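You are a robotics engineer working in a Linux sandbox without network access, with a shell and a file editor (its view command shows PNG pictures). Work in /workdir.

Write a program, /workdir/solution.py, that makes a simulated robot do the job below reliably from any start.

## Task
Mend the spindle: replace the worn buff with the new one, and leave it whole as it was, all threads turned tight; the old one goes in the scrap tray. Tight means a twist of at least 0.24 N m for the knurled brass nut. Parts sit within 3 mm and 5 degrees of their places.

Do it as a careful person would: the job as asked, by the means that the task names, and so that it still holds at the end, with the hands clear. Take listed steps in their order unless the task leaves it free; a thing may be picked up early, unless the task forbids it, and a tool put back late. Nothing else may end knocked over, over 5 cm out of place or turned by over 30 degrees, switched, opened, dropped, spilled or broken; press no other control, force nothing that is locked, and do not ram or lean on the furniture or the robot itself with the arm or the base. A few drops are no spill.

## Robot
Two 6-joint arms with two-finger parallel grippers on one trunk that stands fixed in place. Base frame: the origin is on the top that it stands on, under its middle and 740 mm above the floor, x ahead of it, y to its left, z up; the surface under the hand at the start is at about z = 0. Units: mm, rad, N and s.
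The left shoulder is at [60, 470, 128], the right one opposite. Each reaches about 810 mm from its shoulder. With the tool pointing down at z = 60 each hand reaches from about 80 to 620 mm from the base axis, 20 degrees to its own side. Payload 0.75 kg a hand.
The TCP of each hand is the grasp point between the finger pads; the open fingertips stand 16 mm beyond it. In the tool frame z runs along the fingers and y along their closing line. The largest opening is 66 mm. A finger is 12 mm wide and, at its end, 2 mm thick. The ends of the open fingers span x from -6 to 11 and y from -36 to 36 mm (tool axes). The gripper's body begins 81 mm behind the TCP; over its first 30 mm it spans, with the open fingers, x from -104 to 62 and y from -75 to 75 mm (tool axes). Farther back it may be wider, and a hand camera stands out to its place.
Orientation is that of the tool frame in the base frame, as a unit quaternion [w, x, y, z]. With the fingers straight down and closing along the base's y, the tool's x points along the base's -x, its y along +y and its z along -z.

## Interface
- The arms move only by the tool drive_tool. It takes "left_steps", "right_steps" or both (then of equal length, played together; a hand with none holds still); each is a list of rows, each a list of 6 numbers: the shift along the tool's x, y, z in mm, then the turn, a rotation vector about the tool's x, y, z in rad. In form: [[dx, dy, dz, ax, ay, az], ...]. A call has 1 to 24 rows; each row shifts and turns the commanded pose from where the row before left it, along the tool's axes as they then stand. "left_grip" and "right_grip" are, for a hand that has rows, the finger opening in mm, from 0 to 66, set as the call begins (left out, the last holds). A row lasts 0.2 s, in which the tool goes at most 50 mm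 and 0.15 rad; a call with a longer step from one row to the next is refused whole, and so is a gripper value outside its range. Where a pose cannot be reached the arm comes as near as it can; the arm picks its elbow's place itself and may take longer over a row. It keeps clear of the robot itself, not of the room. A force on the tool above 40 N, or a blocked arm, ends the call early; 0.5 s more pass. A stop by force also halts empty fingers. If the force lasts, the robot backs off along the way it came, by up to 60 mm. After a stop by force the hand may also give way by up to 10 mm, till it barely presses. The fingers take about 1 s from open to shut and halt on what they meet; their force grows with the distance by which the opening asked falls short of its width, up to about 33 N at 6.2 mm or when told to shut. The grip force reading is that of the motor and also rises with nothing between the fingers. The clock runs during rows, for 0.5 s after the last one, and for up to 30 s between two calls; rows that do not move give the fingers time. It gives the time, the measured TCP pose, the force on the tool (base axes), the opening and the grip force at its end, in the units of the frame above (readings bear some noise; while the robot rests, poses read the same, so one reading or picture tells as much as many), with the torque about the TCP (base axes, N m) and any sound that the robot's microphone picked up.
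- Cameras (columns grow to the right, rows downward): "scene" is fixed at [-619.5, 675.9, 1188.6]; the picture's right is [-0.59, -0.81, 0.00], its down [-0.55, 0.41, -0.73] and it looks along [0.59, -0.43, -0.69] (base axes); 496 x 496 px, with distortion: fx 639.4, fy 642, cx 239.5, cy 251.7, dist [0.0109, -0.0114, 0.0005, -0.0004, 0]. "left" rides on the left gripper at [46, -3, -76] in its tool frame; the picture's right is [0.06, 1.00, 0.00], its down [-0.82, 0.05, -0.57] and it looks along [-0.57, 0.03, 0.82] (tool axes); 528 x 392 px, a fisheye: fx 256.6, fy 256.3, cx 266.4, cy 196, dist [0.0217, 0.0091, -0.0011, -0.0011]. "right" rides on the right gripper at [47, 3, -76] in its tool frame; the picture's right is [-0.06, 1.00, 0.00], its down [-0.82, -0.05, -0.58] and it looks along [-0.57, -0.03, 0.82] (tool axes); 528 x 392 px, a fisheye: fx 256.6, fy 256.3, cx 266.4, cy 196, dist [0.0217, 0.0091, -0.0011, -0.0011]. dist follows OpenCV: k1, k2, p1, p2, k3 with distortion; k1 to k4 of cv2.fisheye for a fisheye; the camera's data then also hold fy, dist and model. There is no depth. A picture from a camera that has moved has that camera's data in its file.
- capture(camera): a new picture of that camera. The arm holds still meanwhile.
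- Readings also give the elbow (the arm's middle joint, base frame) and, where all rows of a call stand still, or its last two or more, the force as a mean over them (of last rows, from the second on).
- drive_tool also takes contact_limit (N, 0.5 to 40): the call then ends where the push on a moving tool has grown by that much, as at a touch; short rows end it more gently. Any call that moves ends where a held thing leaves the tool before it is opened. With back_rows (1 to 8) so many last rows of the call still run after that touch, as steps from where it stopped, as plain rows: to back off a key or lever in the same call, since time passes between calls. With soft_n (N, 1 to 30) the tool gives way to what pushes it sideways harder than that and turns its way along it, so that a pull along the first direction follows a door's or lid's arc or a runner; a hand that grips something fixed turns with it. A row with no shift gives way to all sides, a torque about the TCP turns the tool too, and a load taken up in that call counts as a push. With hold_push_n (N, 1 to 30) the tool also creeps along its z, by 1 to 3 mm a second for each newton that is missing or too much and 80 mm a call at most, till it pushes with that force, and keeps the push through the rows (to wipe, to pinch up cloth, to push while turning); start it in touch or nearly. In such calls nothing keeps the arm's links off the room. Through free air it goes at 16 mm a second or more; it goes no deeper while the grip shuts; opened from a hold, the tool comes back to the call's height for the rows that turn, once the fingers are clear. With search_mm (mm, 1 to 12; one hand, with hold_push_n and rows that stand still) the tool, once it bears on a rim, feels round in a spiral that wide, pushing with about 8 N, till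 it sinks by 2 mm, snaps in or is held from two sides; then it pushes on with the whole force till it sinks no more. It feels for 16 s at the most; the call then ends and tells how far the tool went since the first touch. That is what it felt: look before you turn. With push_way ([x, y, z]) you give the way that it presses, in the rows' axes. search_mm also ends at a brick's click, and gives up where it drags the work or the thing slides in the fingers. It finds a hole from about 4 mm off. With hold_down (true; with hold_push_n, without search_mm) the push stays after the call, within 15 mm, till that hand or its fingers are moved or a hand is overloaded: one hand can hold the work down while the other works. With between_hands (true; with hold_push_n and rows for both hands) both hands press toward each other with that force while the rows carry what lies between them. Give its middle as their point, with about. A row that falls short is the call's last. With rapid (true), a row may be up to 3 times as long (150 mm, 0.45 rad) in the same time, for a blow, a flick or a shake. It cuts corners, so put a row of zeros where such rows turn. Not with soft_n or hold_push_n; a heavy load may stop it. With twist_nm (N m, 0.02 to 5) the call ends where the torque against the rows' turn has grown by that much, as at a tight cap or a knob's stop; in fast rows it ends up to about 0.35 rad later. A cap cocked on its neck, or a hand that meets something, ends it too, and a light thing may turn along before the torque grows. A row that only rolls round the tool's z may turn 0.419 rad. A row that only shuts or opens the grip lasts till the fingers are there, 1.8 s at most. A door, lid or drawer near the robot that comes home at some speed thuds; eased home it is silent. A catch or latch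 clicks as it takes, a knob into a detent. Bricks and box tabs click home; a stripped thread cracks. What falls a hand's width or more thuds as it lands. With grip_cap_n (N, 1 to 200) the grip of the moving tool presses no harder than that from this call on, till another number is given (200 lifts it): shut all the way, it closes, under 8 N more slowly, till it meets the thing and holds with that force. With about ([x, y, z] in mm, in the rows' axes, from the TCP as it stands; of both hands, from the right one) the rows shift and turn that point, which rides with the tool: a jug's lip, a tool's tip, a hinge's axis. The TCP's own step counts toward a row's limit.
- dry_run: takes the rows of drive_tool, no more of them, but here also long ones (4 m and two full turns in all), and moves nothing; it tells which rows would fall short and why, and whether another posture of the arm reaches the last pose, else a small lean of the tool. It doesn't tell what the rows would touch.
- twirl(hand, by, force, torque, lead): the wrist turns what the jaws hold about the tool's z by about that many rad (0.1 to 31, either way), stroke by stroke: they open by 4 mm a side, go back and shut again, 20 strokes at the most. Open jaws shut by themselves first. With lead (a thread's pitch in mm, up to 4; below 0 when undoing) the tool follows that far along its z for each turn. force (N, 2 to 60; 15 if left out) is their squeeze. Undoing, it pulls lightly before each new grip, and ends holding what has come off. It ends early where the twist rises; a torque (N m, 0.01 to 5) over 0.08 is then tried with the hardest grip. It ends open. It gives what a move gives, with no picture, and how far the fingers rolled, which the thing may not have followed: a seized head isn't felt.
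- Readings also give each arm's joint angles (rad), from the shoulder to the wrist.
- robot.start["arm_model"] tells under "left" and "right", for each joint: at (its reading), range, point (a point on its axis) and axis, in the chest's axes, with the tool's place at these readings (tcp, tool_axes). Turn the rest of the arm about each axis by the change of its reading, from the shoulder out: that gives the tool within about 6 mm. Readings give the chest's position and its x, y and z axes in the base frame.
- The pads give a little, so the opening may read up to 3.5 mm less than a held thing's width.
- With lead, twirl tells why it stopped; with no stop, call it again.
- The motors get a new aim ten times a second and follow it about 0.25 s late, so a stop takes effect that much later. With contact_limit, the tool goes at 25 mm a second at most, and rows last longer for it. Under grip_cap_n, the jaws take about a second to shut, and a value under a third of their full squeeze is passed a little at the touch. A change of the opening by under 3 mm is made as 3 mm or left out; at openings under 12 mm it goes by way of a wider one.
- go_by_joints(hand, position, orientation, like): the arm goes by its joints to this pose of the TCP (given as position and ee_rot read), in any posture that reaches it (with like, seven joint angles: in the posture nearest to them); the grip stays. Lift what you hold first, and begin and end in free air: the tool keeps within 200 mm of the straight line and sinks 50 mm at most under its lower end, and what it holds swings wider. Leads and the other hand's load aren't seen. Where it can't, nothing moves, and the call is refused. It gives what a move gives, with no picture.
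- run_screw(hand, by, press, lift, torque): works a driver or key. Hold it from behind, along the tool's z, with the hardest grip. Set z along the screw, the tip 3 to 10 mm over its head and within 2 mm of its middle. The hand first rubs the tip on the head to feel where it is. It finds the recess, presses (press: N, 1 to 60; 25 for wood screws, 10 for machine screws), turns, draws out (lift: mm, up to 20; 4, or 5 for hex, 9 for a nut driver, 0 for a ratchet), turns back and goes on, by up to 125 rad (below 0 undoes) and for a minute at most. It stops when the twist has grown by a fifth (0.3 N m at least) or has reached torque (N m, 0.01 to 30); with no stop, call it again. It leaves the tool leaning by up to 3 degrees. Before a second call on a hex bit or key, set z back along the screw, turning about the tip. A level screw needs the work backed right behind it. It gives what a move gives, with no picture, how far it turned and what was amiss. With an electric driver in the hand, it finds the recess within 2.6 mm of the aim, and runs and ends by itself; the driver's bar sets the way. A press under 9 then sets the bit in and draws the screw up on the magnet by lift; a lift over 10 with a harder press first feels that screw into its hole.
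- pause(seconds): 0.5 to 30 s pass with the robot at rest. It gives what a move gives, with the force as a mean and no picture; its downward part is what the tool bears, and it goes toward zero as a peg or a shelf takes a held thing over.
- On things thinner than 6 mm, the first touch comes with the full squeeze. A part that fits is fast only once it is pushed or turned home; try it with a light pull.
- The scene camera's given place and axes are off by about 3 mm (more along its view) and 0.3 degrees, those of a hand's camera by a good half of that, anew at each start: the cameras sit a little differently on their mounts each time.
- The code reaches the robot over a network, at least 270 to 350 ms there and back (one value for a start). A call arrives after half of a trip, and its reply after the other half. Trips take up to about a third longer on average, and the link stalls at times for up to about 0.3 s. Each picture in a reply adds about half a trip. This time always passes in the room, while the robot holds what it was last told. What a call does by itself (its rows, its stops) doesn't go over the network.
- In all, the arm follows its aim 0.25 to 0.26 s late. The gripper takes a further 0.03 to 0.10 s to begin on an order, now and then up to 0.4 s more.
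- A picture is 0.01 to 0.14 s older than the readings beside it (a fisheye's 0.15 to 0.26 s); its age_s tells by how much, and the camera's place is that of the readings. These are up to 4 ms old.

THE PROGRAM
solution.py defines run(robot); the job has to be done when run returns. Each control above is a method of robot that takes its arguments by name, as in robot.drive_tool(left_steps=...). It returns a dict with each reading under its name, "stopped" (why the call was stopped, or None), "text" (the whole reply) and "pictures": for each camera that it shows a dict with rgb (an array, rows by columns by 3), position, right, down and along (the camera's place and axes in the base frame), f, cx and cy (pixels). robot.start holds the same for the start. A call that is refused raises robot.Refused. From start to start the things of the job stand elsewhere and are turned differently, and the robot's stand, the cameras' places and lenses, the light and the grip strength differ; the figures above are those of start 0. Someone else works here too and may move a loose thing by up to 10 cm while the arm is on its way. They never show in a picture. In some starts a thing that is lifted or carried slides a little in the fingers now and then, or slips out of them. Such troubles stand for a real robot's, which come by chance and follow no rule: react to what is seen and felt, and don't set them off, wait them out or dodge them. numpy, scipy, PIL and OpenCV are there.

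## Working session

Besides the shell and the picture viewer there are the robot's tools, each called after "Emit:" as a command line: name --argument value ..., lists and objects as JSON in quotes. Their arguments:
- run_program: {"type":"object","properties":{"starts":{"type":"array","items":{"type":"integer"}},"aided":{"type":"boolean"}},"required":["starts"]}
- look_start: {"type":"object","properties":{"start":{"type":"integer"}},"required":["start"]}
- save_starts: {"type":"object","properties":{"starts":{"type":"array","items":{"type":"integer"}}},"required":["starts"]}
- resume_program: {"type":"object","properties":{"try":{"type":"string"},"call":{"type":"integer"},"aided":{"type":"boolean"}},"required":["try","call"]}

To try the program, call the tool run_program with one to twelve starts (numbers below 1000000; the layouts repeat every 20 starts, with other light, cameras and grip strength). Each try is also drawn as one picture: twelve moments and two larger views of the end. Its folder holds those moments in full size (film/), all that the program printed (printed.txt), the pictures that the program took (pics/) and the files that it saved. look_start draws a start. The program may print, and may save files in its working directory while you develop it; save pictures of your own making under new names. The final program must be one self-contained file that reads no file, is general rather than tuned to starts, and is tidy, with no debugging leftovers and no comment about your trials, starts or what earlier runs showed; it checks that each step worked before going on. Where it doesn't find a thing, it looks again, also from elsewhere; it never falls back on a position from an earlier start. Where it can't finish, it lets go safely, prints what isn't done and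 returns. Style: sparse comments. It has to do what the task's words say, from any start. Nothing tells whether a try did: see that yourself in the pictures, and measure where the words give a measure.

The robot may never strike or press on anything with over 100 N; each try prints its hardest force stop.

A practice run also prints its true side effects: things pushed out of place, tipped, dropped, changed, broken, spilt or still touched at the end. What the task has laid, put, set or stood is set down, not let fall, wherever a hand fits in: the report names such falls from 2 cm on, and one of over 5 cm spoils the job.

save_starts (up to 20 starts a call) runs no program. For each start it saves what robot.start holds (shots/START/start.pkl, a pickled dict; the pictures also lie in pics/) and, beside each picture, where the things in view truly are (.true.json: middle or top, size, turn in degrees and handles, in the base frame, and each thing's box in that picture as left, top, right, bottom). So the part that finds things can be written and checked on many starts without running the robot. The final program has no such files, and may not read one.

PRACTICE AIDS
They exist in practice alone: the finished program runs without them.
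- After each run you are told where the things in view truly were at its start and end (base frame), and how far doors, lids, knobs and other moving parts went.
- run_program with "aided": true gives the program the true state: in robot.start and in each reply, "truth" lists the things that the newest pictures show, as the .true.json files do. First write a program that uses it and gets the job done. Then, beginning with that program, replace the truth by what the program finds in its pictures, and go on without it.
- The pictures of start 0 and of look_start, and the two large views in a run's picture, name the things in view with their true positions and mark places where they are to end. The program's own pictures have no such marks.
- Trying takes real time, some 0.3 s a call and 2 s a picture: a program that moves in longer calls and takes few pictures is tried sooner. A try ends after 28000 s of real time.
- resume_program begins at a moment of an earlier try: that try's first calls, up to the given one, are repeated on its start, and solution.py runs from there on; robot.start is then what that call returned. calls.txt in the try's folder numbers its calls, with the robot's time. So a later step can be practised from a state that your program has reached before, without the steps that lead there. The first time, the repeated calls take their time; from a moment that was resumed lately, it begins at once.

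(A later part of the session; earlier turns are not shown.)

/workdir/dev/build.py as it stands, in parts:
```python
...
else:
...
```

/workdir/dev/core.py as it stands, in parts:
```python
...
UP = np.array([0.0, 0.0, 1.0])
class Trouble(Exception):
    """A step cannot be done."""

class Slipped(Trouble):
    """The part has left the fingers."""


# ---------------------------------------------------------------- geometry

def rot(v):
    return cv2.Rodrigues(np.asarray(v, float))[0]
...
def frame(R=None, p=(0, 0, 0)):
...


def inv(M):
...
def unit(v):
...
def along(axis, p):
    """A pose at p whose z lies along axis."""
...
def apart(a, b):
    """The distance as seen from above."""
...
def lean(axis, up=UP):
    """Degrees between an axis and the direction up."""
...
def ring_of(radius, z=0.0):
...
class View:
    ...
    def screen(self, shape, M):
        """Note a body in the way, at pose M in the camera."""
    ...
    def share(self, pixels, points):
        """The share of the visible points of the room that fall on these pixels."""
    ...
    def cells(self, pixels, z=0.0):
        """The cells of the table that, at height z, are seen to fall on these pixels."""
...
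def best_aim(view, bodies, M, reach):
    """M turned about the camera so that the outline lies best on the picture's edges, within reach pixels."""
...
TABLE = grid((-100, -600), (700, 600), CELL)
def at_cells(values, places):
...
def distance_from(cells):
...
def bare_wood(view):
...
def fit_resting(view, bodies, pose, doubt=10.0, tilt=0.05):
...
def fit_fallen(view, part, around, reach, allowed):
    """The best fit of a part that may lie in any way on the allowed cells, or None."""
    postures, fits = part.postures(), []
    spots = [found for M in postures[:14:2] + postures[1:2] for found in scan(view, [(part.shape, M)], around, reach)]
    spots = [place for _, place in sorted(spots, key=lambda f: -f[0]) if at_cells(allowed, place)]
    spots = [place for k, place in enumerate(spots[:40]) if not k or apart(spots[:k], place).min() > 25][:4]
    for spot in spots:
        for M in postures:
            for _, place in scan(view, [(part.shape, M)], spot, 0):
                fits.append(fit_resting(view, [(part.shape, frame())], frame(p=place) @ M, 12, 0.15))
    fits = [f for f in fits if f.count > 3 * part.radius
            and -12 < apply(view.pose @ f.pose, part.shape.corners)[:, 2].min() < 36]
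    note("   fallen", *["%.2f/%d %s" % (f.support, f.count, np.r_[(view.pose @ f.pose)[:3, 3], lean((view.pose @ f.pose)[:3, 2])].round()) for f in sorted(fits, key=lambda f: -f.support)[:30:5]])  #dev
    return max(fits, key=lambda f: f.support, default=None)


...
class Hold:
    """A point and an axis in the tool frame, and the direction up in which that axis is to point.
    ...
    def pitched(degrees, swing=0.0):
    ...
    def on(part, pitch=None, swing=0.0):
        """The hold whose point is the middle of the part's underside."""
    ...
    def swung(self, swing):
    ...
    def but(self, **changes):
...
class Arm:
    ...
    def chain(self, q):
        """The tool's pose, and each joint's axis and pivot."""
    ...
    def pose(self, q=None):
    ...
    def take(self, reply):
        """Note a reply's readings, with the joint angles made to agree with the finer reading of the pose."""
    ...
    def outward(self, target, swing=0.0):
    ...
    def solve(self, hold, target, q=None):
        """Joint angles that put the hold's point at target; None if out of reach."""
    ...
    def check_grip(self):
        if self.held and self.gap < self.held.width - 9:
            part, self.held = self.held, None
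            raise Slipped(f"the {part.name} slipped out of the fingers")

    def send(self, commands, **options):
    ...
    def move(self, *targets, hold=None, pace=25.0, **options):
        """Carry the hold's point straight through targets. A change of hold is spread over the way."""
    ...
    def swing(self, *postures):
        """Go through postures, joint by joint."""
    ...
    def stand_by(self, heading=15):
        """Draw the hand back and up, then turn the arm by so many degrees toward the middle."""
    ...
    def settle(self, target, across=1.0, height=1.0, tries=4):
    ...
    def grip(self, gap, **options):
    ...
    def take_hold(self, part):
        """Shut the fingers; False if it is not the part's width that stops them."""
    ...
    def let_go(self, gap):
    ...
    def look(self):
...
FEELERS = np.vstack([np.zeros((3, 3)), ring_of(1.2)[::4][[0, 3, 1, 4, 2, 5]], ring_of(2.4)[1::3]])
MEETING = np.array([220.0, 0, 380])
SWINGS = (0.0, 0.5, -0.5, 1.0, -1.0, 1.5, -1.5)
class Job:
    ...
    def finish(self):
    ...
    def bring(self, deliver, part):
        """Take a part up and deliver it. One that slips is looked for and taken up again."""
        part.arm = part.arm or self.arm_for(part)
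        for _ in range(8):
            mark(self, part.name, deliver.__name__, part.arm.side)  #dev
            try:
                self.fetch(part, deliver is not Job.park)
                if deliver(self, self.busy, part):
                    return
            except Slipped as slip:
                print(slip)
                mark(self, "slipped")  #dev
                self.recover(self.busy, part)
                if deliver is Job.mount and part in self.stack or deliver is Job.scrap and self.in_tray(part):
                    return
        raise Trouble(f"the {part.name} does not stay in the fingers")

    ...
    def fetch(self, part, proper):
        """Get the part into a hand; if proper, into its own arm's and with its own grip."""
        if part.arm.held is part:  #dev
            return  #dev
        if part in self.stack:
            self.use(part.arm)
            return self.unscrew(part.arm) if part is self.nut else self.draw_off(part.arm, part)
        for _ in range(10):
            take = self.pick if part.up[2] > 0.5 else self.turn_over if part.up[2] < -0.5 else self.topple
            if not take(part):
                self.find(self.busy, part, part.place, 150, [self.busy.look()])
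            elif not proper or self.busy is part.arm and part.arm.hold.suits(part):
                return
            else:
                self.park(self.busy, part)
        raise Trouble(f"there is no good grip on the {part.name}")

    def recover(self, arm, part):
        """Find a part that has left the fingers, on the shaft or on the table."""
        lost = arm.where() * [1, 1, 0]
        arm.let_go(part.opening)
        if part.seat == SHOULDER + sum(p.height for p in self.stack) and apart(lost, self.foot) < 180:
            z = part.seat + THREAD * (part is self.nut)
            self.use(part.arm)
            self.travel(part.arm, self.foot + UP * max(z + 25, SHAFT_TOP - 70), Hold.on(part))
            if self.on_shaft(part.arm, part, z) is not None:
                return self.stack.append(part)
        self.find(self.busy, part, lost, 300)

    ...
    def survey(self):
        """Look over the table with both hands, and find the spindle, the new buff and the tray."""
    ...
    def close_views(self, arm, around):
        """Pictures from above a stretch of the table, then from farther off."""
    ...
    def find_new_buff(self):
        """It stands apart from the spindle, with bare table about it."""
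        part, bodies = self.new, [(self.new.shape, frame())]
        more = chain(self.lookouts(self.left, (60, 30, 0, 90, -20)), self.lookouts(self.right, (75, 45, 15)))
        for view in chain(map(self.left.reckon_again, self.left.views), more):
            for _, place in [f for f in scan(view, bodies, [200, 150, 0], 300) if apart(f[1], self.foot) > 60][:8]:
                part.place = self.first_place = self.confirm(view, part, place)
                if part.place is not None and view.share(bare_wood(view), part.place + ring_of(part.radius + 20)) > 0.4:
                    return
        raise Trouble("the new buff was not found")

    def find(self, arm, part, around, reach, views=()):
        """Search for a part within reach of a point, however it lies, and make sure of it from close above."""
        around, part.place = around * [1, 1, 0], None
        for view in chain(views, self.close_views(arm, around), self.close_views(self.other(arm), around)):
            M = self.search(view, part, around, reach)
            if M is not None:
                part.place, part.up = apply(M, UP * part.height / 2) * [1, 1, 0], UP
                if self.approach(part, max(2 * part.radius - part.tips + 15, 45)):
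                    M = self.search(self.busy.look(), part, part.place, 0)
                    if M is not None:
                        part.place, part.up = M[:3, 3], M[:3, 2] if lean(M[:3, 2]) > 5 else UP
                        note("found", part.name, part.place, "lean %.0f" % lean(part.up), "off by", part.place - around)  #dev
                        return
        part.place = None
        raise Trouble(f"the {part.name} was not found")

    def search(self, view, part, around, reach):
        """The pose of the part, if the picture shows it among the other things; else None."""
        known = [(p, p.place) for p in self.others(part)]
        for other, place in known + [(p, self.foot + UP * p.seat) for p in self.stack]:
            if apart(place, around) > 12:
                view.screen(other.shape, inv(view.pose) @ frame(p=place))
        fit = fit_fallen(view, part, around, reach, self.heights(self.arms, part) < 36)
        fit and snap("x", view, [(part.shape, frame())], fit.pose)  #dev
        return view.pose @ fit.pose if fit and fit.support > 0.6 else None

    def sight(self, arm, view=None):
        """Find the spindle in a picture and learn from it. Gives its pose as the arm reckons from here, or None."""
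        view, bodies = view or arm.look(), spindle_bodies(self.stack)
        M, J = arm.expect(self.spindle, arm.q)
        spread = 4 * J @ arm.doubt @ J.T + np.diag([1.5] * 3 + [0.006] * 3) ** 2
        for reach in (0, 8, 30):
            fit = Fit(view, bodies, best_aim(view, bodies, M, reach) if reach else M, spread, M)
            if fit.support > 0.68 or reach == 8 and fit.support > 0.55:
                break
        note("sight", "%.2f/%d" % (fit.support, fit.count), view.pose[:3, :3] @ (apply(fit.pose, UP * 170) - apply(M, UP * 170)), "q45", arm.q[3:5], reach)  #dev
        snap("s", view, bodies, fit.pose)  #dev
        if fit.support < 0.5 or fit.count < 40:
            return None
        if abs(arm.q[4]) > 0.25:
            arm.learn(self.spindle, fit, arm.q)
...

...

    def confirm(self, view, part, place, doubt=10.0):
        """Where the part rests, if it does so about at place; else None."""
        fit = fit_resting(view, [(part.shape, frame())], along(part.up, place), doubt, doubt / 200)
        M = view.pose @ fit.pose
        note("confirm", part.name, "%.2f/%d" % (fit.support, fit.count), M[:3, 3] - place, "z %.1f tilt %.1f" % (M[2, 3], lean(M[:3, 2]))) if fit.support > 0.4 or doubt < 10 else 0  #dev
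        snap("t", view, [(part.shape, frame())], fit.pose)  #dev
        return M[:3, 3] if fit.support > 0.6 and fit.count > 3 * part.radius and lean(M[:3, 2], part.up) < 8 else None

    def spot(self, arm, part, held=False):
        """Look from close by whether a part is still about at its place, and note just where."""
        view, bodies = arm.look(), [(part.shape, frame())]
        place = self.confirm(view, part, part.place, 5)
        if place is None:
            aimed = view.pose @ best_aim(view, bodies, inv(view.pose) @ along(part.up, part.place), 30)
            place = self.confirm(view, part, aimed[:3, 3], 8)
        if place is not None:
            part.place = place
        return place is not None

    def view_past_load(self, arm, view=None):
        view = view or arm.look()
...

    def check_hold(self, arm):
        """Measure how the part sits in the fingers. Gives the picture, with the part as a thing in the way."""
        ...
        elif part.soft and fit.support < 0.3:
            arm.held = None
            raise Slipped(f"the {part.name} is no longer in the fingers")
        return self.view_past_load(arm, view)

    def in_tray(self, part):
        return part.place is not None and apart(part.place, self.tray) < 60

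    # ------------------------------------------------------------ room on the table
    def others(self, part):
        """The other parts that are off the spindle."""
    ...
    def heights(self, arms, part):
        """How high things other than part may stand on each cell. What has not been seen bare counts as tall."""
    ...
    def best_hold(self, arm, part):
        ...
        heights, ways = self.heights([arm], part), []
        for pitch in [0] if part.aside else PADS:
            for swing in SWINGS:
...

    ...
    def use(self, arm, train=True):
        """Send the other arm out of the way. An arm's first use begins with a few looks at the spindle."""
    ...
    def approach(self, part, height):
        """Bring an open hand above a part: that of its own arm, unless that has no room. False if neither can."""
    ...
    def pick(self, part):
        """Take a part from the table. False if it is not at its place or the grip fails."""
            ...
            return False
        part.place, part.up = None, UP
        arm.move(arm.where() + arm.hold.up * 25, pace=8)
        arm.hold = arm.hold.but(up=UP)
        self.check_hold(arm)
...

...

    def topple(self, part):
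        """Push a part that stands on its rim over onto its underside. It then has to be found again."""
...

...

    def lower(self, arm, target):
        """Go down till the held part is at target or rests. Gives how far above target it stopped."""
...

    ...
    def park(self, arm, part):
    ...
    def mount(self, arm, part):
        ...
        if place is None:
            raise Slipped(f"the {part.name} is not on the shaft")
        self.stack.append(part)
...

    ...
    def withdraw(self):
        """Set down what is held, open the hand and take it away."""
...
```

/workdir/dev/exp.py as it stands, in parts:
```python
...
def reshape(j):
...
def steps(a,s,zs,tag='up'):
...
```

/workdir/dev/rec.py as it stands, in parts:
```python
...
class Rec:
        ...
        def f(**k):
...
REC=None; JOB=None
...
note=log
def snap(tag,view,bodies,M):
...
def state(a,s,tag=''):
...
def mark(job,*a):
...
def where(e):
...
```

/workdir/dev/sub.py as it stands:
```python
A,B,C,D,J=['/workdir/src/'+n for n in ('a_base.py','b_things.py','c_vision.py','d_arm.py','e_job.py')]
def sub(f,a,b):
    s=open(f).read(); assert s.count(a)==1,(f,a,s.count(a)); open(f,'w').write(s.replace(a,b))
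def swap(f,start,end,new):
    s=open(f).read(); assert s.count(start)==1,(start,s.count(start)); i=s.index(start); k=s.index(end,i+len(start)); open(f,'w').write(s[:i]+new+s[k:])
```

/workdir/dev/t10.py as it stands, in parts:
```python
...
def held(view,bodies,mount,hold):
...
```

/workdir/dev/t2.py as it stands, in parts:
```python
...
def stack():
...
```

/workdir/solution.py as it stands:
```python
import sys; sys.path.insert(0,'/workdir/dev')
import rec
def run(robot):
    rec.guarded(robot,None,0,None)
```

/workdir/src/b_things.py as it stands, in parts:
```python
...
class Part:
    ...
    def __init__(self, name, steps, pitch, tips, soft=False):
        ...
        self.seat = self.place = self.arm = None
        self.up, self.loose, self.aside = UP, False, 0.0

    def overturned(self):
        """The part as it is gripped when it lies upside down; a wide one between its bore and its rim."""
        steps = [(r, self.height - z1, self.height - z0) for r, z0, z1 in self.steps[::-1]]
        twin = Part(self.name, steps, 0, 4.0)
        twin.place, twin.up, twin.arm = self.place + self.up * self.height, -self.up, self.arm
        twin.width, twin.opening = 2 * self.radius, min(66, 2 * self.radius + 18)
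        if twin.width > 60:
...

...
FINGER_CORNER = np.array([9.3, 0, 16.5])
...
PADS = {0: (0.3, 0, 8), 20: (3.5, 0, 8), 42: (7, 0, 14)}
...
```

```bash
cd /workdir && python3 - <<'E'
import sys; sys.path.insert(0,'dev')
from sub import *
sub(A,'''class Slipped(Trouble):
    """The part has left the fingers."""
''','''class Slipped(Trouble):
    """The part has left the fingers of this arm."""

    def __init__(self, arm, part):
        super().__init__(f"the {part.name} slipped away")
        self.arm, self.where, arm.held = arm, arm.where(), None
''')
sub(D,'''            part, self.held = self.held, None
            raise Slipped(f"the {part.name} slipped out of the fingers")
''','''            raise Slipped(self, self.held)
''')
sub(J,'''            arm.held = None
            raise Slipped(f"the {part.name} is no longer in the fingers")
''','''            raise Slipped(arm, part)
''')
sub(J,'''raise Slipped(f"the {part.name} is not on the shaft")''','''raise Slipped(arm, part)''')
sub(J,'''self.recover(self.busy, part)''','''self.recover(slip.arm, part, slip.where)''')
sub(J,'''    def recover(self, arm, part):
        """Find a part that has left the fingers, on the shaft or on the table."""
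        lost = arm.where() * [1, 1, 0]
''','''    def recover(self, arm, part, lost):
        """Find a part that has left the fingers, on the shaft or on the table."""
''')
sub(J,'''            take = self.pick if part.up[2] > 0.5 else self.turn_over if part.up[2] < -0.5 else self.topple
            if not take(part):
''','''            if not (self.pick if part.up[2] > 0 else self.turn_over)(part):
''')
swap(J,'    def find(self, arm','    def sight(self','''    def find(self, arm, part, around, reach, views=()):
        """Search for a part within reach of a point, however it lies."""
        around = around * [1, 1, 0]
        for view in chain(views, self.close_views(arm, around), self.close_views(self.other(arm), around)):
            if self.search(view, part, around, reach) and self.inspect(part):
                note("found", part.name, part.place, "lean %.0f" % lean(part.up), "off by", part.place - around)  #dev
                return
        raise Trouble(f"the {part.name} was not found")

    def inspect(self, part):
        """Make sure of a part from close above. One that stands on its rim is pushed over."""
        for _ in range(5):
            part.place, part.up = (part.place + part.up * part.height / 2) * [1, 1, 0], UP
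            if not self.approach(part, max(2 * part.radius - part.tips + 15, 45)):
                break
            if not self.search(self.busy.look(), part, part.place, 25):
                break
            if abs(part.up[2]) > 0.5:
                return True
            self.topple(self.busy, part)
        part.place = None
        return False

    def search(self, view, part, around, reach):
        """Whether the picture shows the part among the other things. Notes how it lies."""
        known = [(p, along(p.up, p.place)) for p in self.others(part)]
        for other, M in known + [(p, frame(p=self.foot + UP * p.seat)) for p in self.stack]:
            if apart(M[:3, 3], around) > 12:
                view.screen(other.shape, inv(view.pose) @ M)
        fit = fit_fallen(view, part, around, reach, self.heights(self.arms, part) < 36)
        fit and snap("x", view, [(part.shape, frame())], fit.pose)  #dev
        part.rest_at(view.pose @ fit.pose if fit and fit.support > 0.6 else None)
        return part.place is not None

''')
swap(J,'    def confirm(self','    def view_past_load','''    def confirm(self, view, part, place, doubt=10.0):
        """The part's pose, if it rests about at place; else None."""
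        fit = fit_resting(view, [(part.shape, frame())], along(part.up, place), doubt, doubt / 200)
        M = view.pose @ fit.pose
        note("confirm", part.name, "%.2f/%d" % (fit.support, fit.count), M[:3, 3] - place, "z %.1f tilt %.1f" % (M[2, 3], lean(M[:3, 2], part.up))) if fit.support > 0.4 or doubt < 10 else 0  #dev
        snap("t", view, [(part.shape, frame())], fit.pose)  #dev
        return M if fit.support > 0.6 and fit.count > 3 * part.radius and lean(M[:3, 2], part.up) < 10 else None

    def spot(self, arm, part):
        """Look from close by whether a part is still about at its place, and note just how it lies."""
        view, bodies = arm.look(), [(part.shape, frame())]
        M = self.confirm(view, part, part.place, 5)
        if M is None:
            aimed = view.pose @ best_aim(view, bodies, inv(view.pose) @ along(part.up, part.place), 30)
            M = self.confirm(view, part, aimed[:3, 3], 8)
        if M is not None:
            part.rest_at(M)
        return M is not None

''')
sub(J,'''                part.place = self.first_place = self.confirm(view, part, place)
                if part.place is not None and view.share(bare_wood(view), part.place + ring_of(part.radius + 20)) > 0.4:
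                    return
''','''                M = self.confirm(view, part, place)
                if M is not None and view.share(bare_wood(view), M[:3, 3] + ring_of(part.radius + 20)) > 0.4:
                    part.place = self.first_place = M[:3, 3]
                    return
''')
sub(B,'''    def overturned(self):
''','''    def rest_at(self, M):
        """Note its pose, or None if that is not known. A slight lean counts as none."""
        self.place, self.up = (None, UP) if M is None else (M[:3, 3], M[:3, 2])
        if len(self.steps) == 1 and self.up[2] < 0:
            self.place, self.up = self.place + self.up * self.height, -self.up
        if abs(self.up[2]) > np.cos(np.radians(6)):
            self.up = UP * np.sign(self.up[2])

    def overturned(self):
''')
sub(B,'''        self.up, self.loose, self.aside = UP, False, 0.0
''','''        self.up, self.loose, self.aside, self.pitches = UP, False, 0.0, list(PADS)
''')
sub(B,'''        twin.place, twin.up, twin.arm = self.place + self.up * self.height, -self.up, self.arm
''','''        twin.place, twin.up, twin.arm, twin.pitches = self.place + self.up * self.height, -self.up, self.arm, [0]
''')
sub(J,'for pitch in [0] if part.aside else PADS:','for pitch in part.pitches:')
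sub(J,'''        return part.place is not None and apart(part.place, self.tray) < 60
''','''        return part.place is not None and apart(part.place, self.tray) < 55 and abs(part.up[2]) > 0.95
''')
sub(J,'''        part.place, part.up = None, UP
        arm.move(arm.where() + arm.hold.up * 25, pace=8)
''','''        part.rest_at(None)
        arm.move(arm.where() + arm.hold.up * 25, pace=8)
''')
swap(J,'    def topple(self','    def lower(self','''    def topple(self, arm, part):
        """Push a part that stands on its rim over onto its underside."""
        out, touch = unit(part.up * [1, 1, 0]), part.place + UP * 0.65 * part.radius
        start, end = touch + out * (part.height + 16), touch - out * (0.4 * part.radius + 8)
        arm.grip(0)
        arm.move(start + UP * 30, start, hold=arm.hold.but(point=FINGER_CORNER - [5, 0, 0]), pace=10)
        arm.settle(start, 2.5, 1.5)
        arm.move(end, pace=5, contact_limit=20)
        arm.move(arm.where() + UP * 60)
        part.place, part.up = part.place - out * part.radius, UP

    def turn_over(self, part):
        """Take up a part that lies upside down and pass it to the other hand. False if it lies there again."""
        twin = part.overturned()
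        if not self.pick(twin):
            return False
        giver, taker = self.busy, self.other(self.busy)
        self.use(taker)
        try:
            passed = self.pass_over(giver, taker, part)
        finally:
            part.rest_at(None)
            for arm in (giver, taker):
                arm.move(arm.where() + arm.hold.up * 50, pace=12)
                arm.hold = arm.hold.but(up=UP, roll=0.0)
            for arm in (giver, taker):
                arm.stand_by()
        if passed:
            self.check_hold(taker)
        else:
            self.use(giver)
            self.park(giver, twin)
            part.place = twin.place
        return passed

    def pass_over(self, giver, taker, part):
        """The hands meet fingertips to fingertips, with their closing lines crossed."""
        up = unit(taker.shoulder - giver.shoulder)
        taker.stand_by()
        taker.grip(part.opening)
        giver.hold, taker.hold = giver.hold.swung(0).but(up=-up), Hold.on(part, 0).but(up=up)
        part.place, part.up = MEETING - up * part.height, up
        q = taker.solve(taker.hold, part.place + up * 60)
        offers = [giver.solve(giver.hold.but(roll=roll), MEETING) for roll in np.linspace(-1.6, 1.6, 17)]
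        giver.swing(min(offers, key=lambda offer: abs(giver.pose(offer)[:3, 1] @ taker.pose(q)[:3, 1])))
        giver.hold.roll = giver.q[5]
        taker.swing(q)
        for gap in (35, 15, 0):
            if not self.spot(taker, part):
                return False
            taker.move(part.place + part.up * gap, hold=taker.hold.but(up=part.up), pace=8, contact_limit=20)
        taker.settle(part.place, 1.5, 1.5, 2)
        state(taker, part.place, "at")  #dev
        if not taker.take_hold(part):
            taker.let_go(part.opening)
            return False
        giver.let_go(giver.held.opening)
        return True

''')
sub(J,'MEETING = np.array([220.0, 0, 380])','MEETING = np.array([220.0, 0, 330])')
E
grep -n "PADS" src/b_things.py; python3 dev/build.py 026_start23 82 && cat runs/026_start23/calls.txt | sed -n 78,86p; grep -n "def " dev/exp.py | tail -30
```

```text
19:        self.up, self.loose, self.aside, self.pitches = UP, False, 0.0, list(PADS)
104:PADS = {0: (0.3, 0, 8), 20: (3.5, 0, 8), 42: (7, 0, 14)}
78 169.2 s drive_tool
79 171.4 s drive_tool
80 171.7 s capture
81 174.1 s drive_tool
82 175.2 s go_by_joints
83 176.2 s drive_tool
84 178.0 s drive_tool
85 179.8 s drive_tool
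86 180.2 s capture
3:def fresh(a):
5:def lift1(j):
13:def reshape(j):
17:def steps(a,s,zs,tag='up'):
22:def lift2(j):
28:def squash(j,a,p):
35:def lift3(j):
43:def ins(j,a,p,offs):
53:def ins1(j):
57:def tn():
60:def nut1(j):
73:def nut2(j):
81:def nut3(j):
89:def steps_(a,n,d,tag):
95:def nut4(j):
117:def nut5(j):
```

```bash
cd /workdir && head -3 dev/exp.py && cat >> dev/exp.py <<'E'

def slip1(j):
    part=j.steps[0][1]
    j.recover(j.busy,part,j.busy.where()); mark(j,'recovered')
    j.fetch(part,True); mark(j,'fetched')
    j.park(j.busy,part); j.use(None)
def slipall(j):
    part=j.steps[0][1]
    j.recover(j.busy,part,j.busy.where()); mark(j,'recovered')
    j.finish()
E
python3 dev/build.py 026_start23 82 slip1
```

```text
from core import *
from rec import note, state, snap, mark
def fresh(a):
```

Emit:
resume_program --try "026_start23" --call 82 --aided true

```text
start 23: the program ran to its end; ended at 376 s after 89 calls; force stops 0; side effects: none; picture: runs/027_start23/film.png
truly, at the start (base frame, mm): buff middle [171.0, 326.0, 16.0], turned -114.0 degrees; round horsehair brush middle [260.0, 100.0, 88.0], turned -90.0 degrees; felt burnisher middle [260.0, 100.0, 134.0], turned -90.0 degrees; clamping flange middle [260.0, 100.0, 155.0], turned -90.0 degrees; knurled brass nut middle [260.0, 100.0, 170.0], turned -90.0 degrees; worn buff middle [260.0, 100.0, 56.0], turned -90.0 degrees; scrap tray top [270.0, -230.0, 4.0], turned -90.0 degrees; scrap tray middle [270.0, -230.0, 18.0], turned -90.0 degrees; leaflet middle [452.0, 461.0, 133.0], turned -105.0 degrees
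truly, at the end (base frame, mm): buff middle [114.0, 159.0, 16.0], turned -143.0 degrees; round horsehair brush middle [260.0, 100.0, 88.0], turned -90.0 degrees; spindle spacer middle [260.0, 100.0, 112.0], turned -90.0 degrees; felt burnisher middle [260.0, 100.0, 134.0], turned -90.0 degrees; clamping flange middle [260.0, 100.0, 155.0], turned -90.0 degrees; knurled brass nut middle [197.0, 257.0, 8.0], turned -125.0 degrees; worn buff middle [260.0, 100.0, 56.0], turned -90.0 degrees; scrap tray top [270.0, -230.0, 4.0], turned -90.0 degrees; leaflet middle [452.0, 461.0, 133.0], turned -105.0 degrees; scrap tray middle [270.0, -230.0, 18.0], turned -90.0 degrees
```

```bash
cd /workdir && cut -c1-230 runs/027_start23/trace.txt | head -90; ls runs/027_start23/ov; tail -1 runs/027_start23/truth.txt
```

```text
[86 180s] on shaft nut 0.20/117 [  0.12   0.07 170.03] hand [-0.7   1.42 27.22] exp 172.0
[88 183s]    fallen 0.98/181 [190. 275.  15. 176.] 0.97/121 [190. 276.  -4.   6.] 0.95/100 [191. 277.  -3.  11.] 0.74/148 [212.  49.  19.  95.] 0.66/187 [349. 381.  21. 155.] 0.62/133 [230.  40.  19.  94.]
[89 183s] way left 0 deg 0.0 cost 0
[93 194s]    fallen 0.84/182 [190. 276.  16. 179.] 0.82/182 [190. 276.  15. 179.] 0.70/120 [192. 276.  -2.  14.] 0.34/130 [201. 279.  15.  83.] 0.28/131 [191. 267.  21.  90.] 0.16/98 [185. 281.  19.  87.]
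[93 194s] found nut [189.88 275.52  15.63] lean 180 off by [-56.28 184.57  15.63]
[93 194s] == recovered
[94 194s] way left 0 deg 0.0 cost 0
[98 201s] confirm nut 0.83/180 [ 0.28 -0.39 -0.27] z -0.6 tilt 0.7
[100 204s] confirm nut 0.86/180 [-0.11  0.11  0.19] z -0.5 tilt 0.9
[101 207s] at [0.47 0.13 0.22] tilt [-0.2 -0.1] gap 54.7 F [ 0.  0. -1.] M [-0.01  0.03  0.04] q6 -0.00
[102 208s] grip nut 32.9 33.0
[104 211s] held nut 0.79/147 [-1.43 -0.16  0.36] [-0.34 -0.55  0.  ] gap 32.9
[108 224s] sight 0.81/1088 [10.44 -3.32 -0.45] q45 [-0.01  1.73] 8
[110 228s] sight 0.80/1310 [ 2.73 -1.06  0.8 ] q45 [-0.    0.63] 0
[112 231s] sight 0.81/957 [-0.27 -0.01  1.42] q45 [-0.02  1.39] 0
[118 251s] confirm nut 0.90/124 [-2.19 -1.99 -2.38] z 327.6 tilt 2.1
[120 254s] confirm nut 0.89/123 [ 0.27 -0.3   0.16] z 327.8 tilt 1.4
[122 258s] confirm nut 0.91/122 [0.18 0.07 0.63] z 328.4 tilt 1.0
[125 264s] at [-0.45 -2.08  0.92] tilt [-55.1 -15.3] gap 58.1 F [ 1. -1.  0.] M [-0.01 -0.03  0.04] q6 0.00
[126 266s] grip nut 35.0 32.8
[135 289s] held nut 0.97/110 [ 2.03 -0.01  1.3 ] [-0.74  0.78  0.  ] gap 35.0
[135 289s] spot right [125. -40.   0.] room 12
[137 300s] held nut 0.92/109 [-0.01  0.11 -0.02] [-0.31 -0.09  0.01] gap 35.0
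[137 300s] spot seen 180 of 185 taken 0
[139 306s] held nut 0.92/109 [ 0.01 -0.03  0.03] [ 0.04  0.1  -0.  ] gap 35.0
[140 309s] lowered [-3.86 -0.06 -0.41] tilt [ 0.5 -0.1] gap 35.0 F [-4.  0.  0.] M [ 0.08 -0.08  0.01] q6 -0.00
[144 314s] confirm nut 0.96/124 [-0.2   0.19 -0.32] z -0.7 tilt 0.3
[147 323s] way left 0 deg 0.0 cost 0
[151 333s] confirm nut 0.92/125 [-0.07 -0.04  0.1 ] z -0.6 tilt 0.5
[153 336s] confirm nut 0.95/123 [-0.18 -0.29  0.27] z -0.4 tilt 0.5
[156 343s] at [-0.09 -1.04  3.24] tilt [-0.2  0. ] gap 58.8 F [-4. -1. -1.] M [-0.06 -0.05 -0.02] q6 0.00
[157 345s] grip nut 32.6 32.9
[159 347s] held nut 0.98/88 [1.13 0.06 3.27] [0.08 0.23 0.  ] gap 32.6
[159 347s] == fetched
[159 347s] spot left [180. 250.   0.] room 23
[162 355s] held nut 0.95/84 [ 0.8  -0.    1.93] [0.12 3.87 0.  ] gap 32.6
[162 355s] spot seen 185 of 185 taken 0
[164 360s] held nut 0.91/86 [-0.03 -0.03  0.03] [ 0.28 -0.14 -0.02] gap 32.6
[165 364s] lowered [2.04 1.51 0.16] tilt [-0.3  0.2] gap 32.6 F [ 1.  1. -2.] M [-0.03 -0.01 -0.01] q6 -0.01
[169 368s] confirm nut 0.96/124 [-0.45 -1.52 -0.95] z -0.8 tilt 0.3
[171 376s] END
0086_n.jpg
0088_x.jpg
0093_x.jpg
0098_t.jpg
0100_t.jpg
0104_h.jpg
0108_s.jpg
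0110_s.jpg
0112_s.jpg
0118_t.jpg
0120_t.jpg
0122_t.jpg
0135_h.jpg
0137_f.jpg
0137_h.jpg
0139_h.jpg
0144_t.jpg
0151_t.jpg
0153_t.jpg
0159_h.jpg
0162_f.jpg
0162_h.jpg
0164_h.jpg
0169_t.jpg
169 buff [114, 159, 16] t0; brush [260, 100, 88] t0; spacer [260, 100, 112] t0; burnisher [260, 100, 134] t0; flange [260, 100, 155] t0; nut [197, 257, 8] t0; worn [260, 100, 56] t0; leaflet [452, 461, 133] t0; tray [270, -230, 18] t0
```

View /workdir/runs/027_start23/film.png

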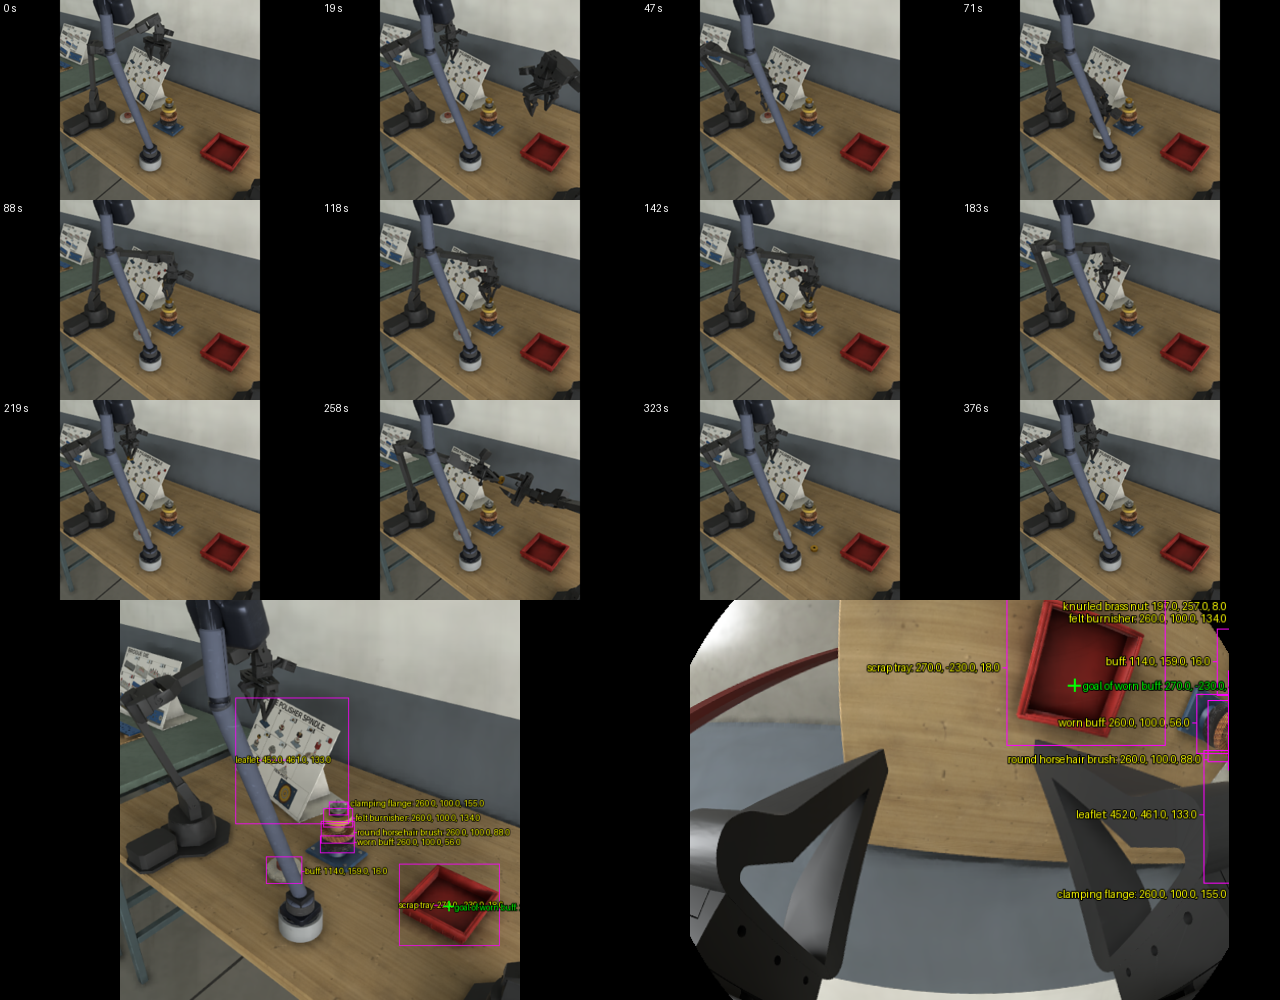

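```bash
cd /workdir && python3 - <<'E'
import sys; sys.path.insert(0,'dev')
from sub import *
sub(C,'''    note("   fallen", *["%.2f/%d %s" % (f.support, f.count, np.r_[(view.pose @ f.pose)[:3, 3], lean((view.pose @ f.pose)[:3, 2])].round()) for f in sorted(fits, key=lambda f: -f.support)[:30:5]])  #dev
    return max(fits, key=lambda f: f.support, default=None)
''','''    note("   fallen", *["%.2f/%d %s" % (f.support, f.count, np.r_[(view.pose @ f.pose)[:3, 3], lean((view.pose @ f.pose)[:3, 2])].round()) for f in sorted(fits, key=lambda f: f.count * (0.5 - f.support))[:20:4]])  #dev
    return max(fits, key=lambda f: f.count * (f.support - 0.5), default=None)
''')
E
cat >> dev/exp.py <<'E'

def truth_of(part):
    import rec
    key={'new buff':'buff','worn buff':'worn buff'}.get(part.name,part.name)
    return [(np.round(t['centre']),t['tilt']) for t in rec.REC.truth or [] if (t['name']==key if 'buff' in key else key in t['name'])]
def throw(j,part,theta,rng):
    part.pitches=[0]
    ok=j.pick(part); part.pitches=list(PADS)
    if not ok: return False
    a=j.busy; H=j.heights(j.arms,part); cells=TABLE.reshape(-1,3); far=apart(cells,a.shoulder)
    tall=distance_from(H>40); anyt=distance_from(H>0); out=unit((cells-a.shoulder)*[1,1,0])
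    c=np.min([at_cells(tall,cells-out*k)-95 for k in (0,60,120,180,240)],0)
    ok=np.flatnonzero((c>0)&(far>400)&(far<560)&(cells[:,0]>90)&(cells[:,0]<330))
    spot=cells[ok[np.argmax(np.minimum(at_cells(anyt,cells[ok]),70)+rng.uniform(0,10,len(ok)))]]
    o=a.outward(spot); t=np.radians(theta)
    a.move(a.where()*[1,1,0]+UP*260); a.move(spot+UP*280,hold=a.hold.swung(0))
    h=a.hold.but(up=np.cos(t)*UP-np.sin(t)*o,fixed=3,roll=0.0)
    z=125+max(0,theta-90)*2.6
    a.swing(a.solve(h,spot+UP*280,a.q)); a.hold=h; a.move(spot+UP*z)
    a.let_go(66); a.move(a.where()-o*45+UP*40); a.move(spot+UP*280)
    h=Hold.pitched(0); a.swing(a.solve(h,spot+UP*280)); a.hold=h
    a.look(); note('DROPPED',part.name,theta,spot,truth_of(part))
    j.lost=spot; mark(j,'dropped',part.name)
    return True
def drops(j):
    import rec
    rng=np.random.default_rng(int(abs(j.left.q[0]*1e5+j.right.q[1]*1e6))%99991)
    j.survey(); j.new.arm,j.worn.arm=j.arms
    for part in j.stack[:0:-1]:
        j.bring(Job.park,part)
        try:
            if throw(j,part,rng.choice([80,100,120,130]),rng):
                j.recover(j.busy,part,j.lost); note('RECOVERED',part.name,part.place+part.up*part.height/2,'%.0f'%lean(part.up),truth_of(part))
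                mark(j,'recovered',part.name)
                j.bring(Job.park,part); note('PARKED',part.name,truth_of(part))
        except Trouble as e:
            note('FAILED',part.name,e,rec.where(e),truth_of(part)); j.withdraw()
    j.use(None)
E
python3 dev/build.py drops
```

```text
(no output)
```

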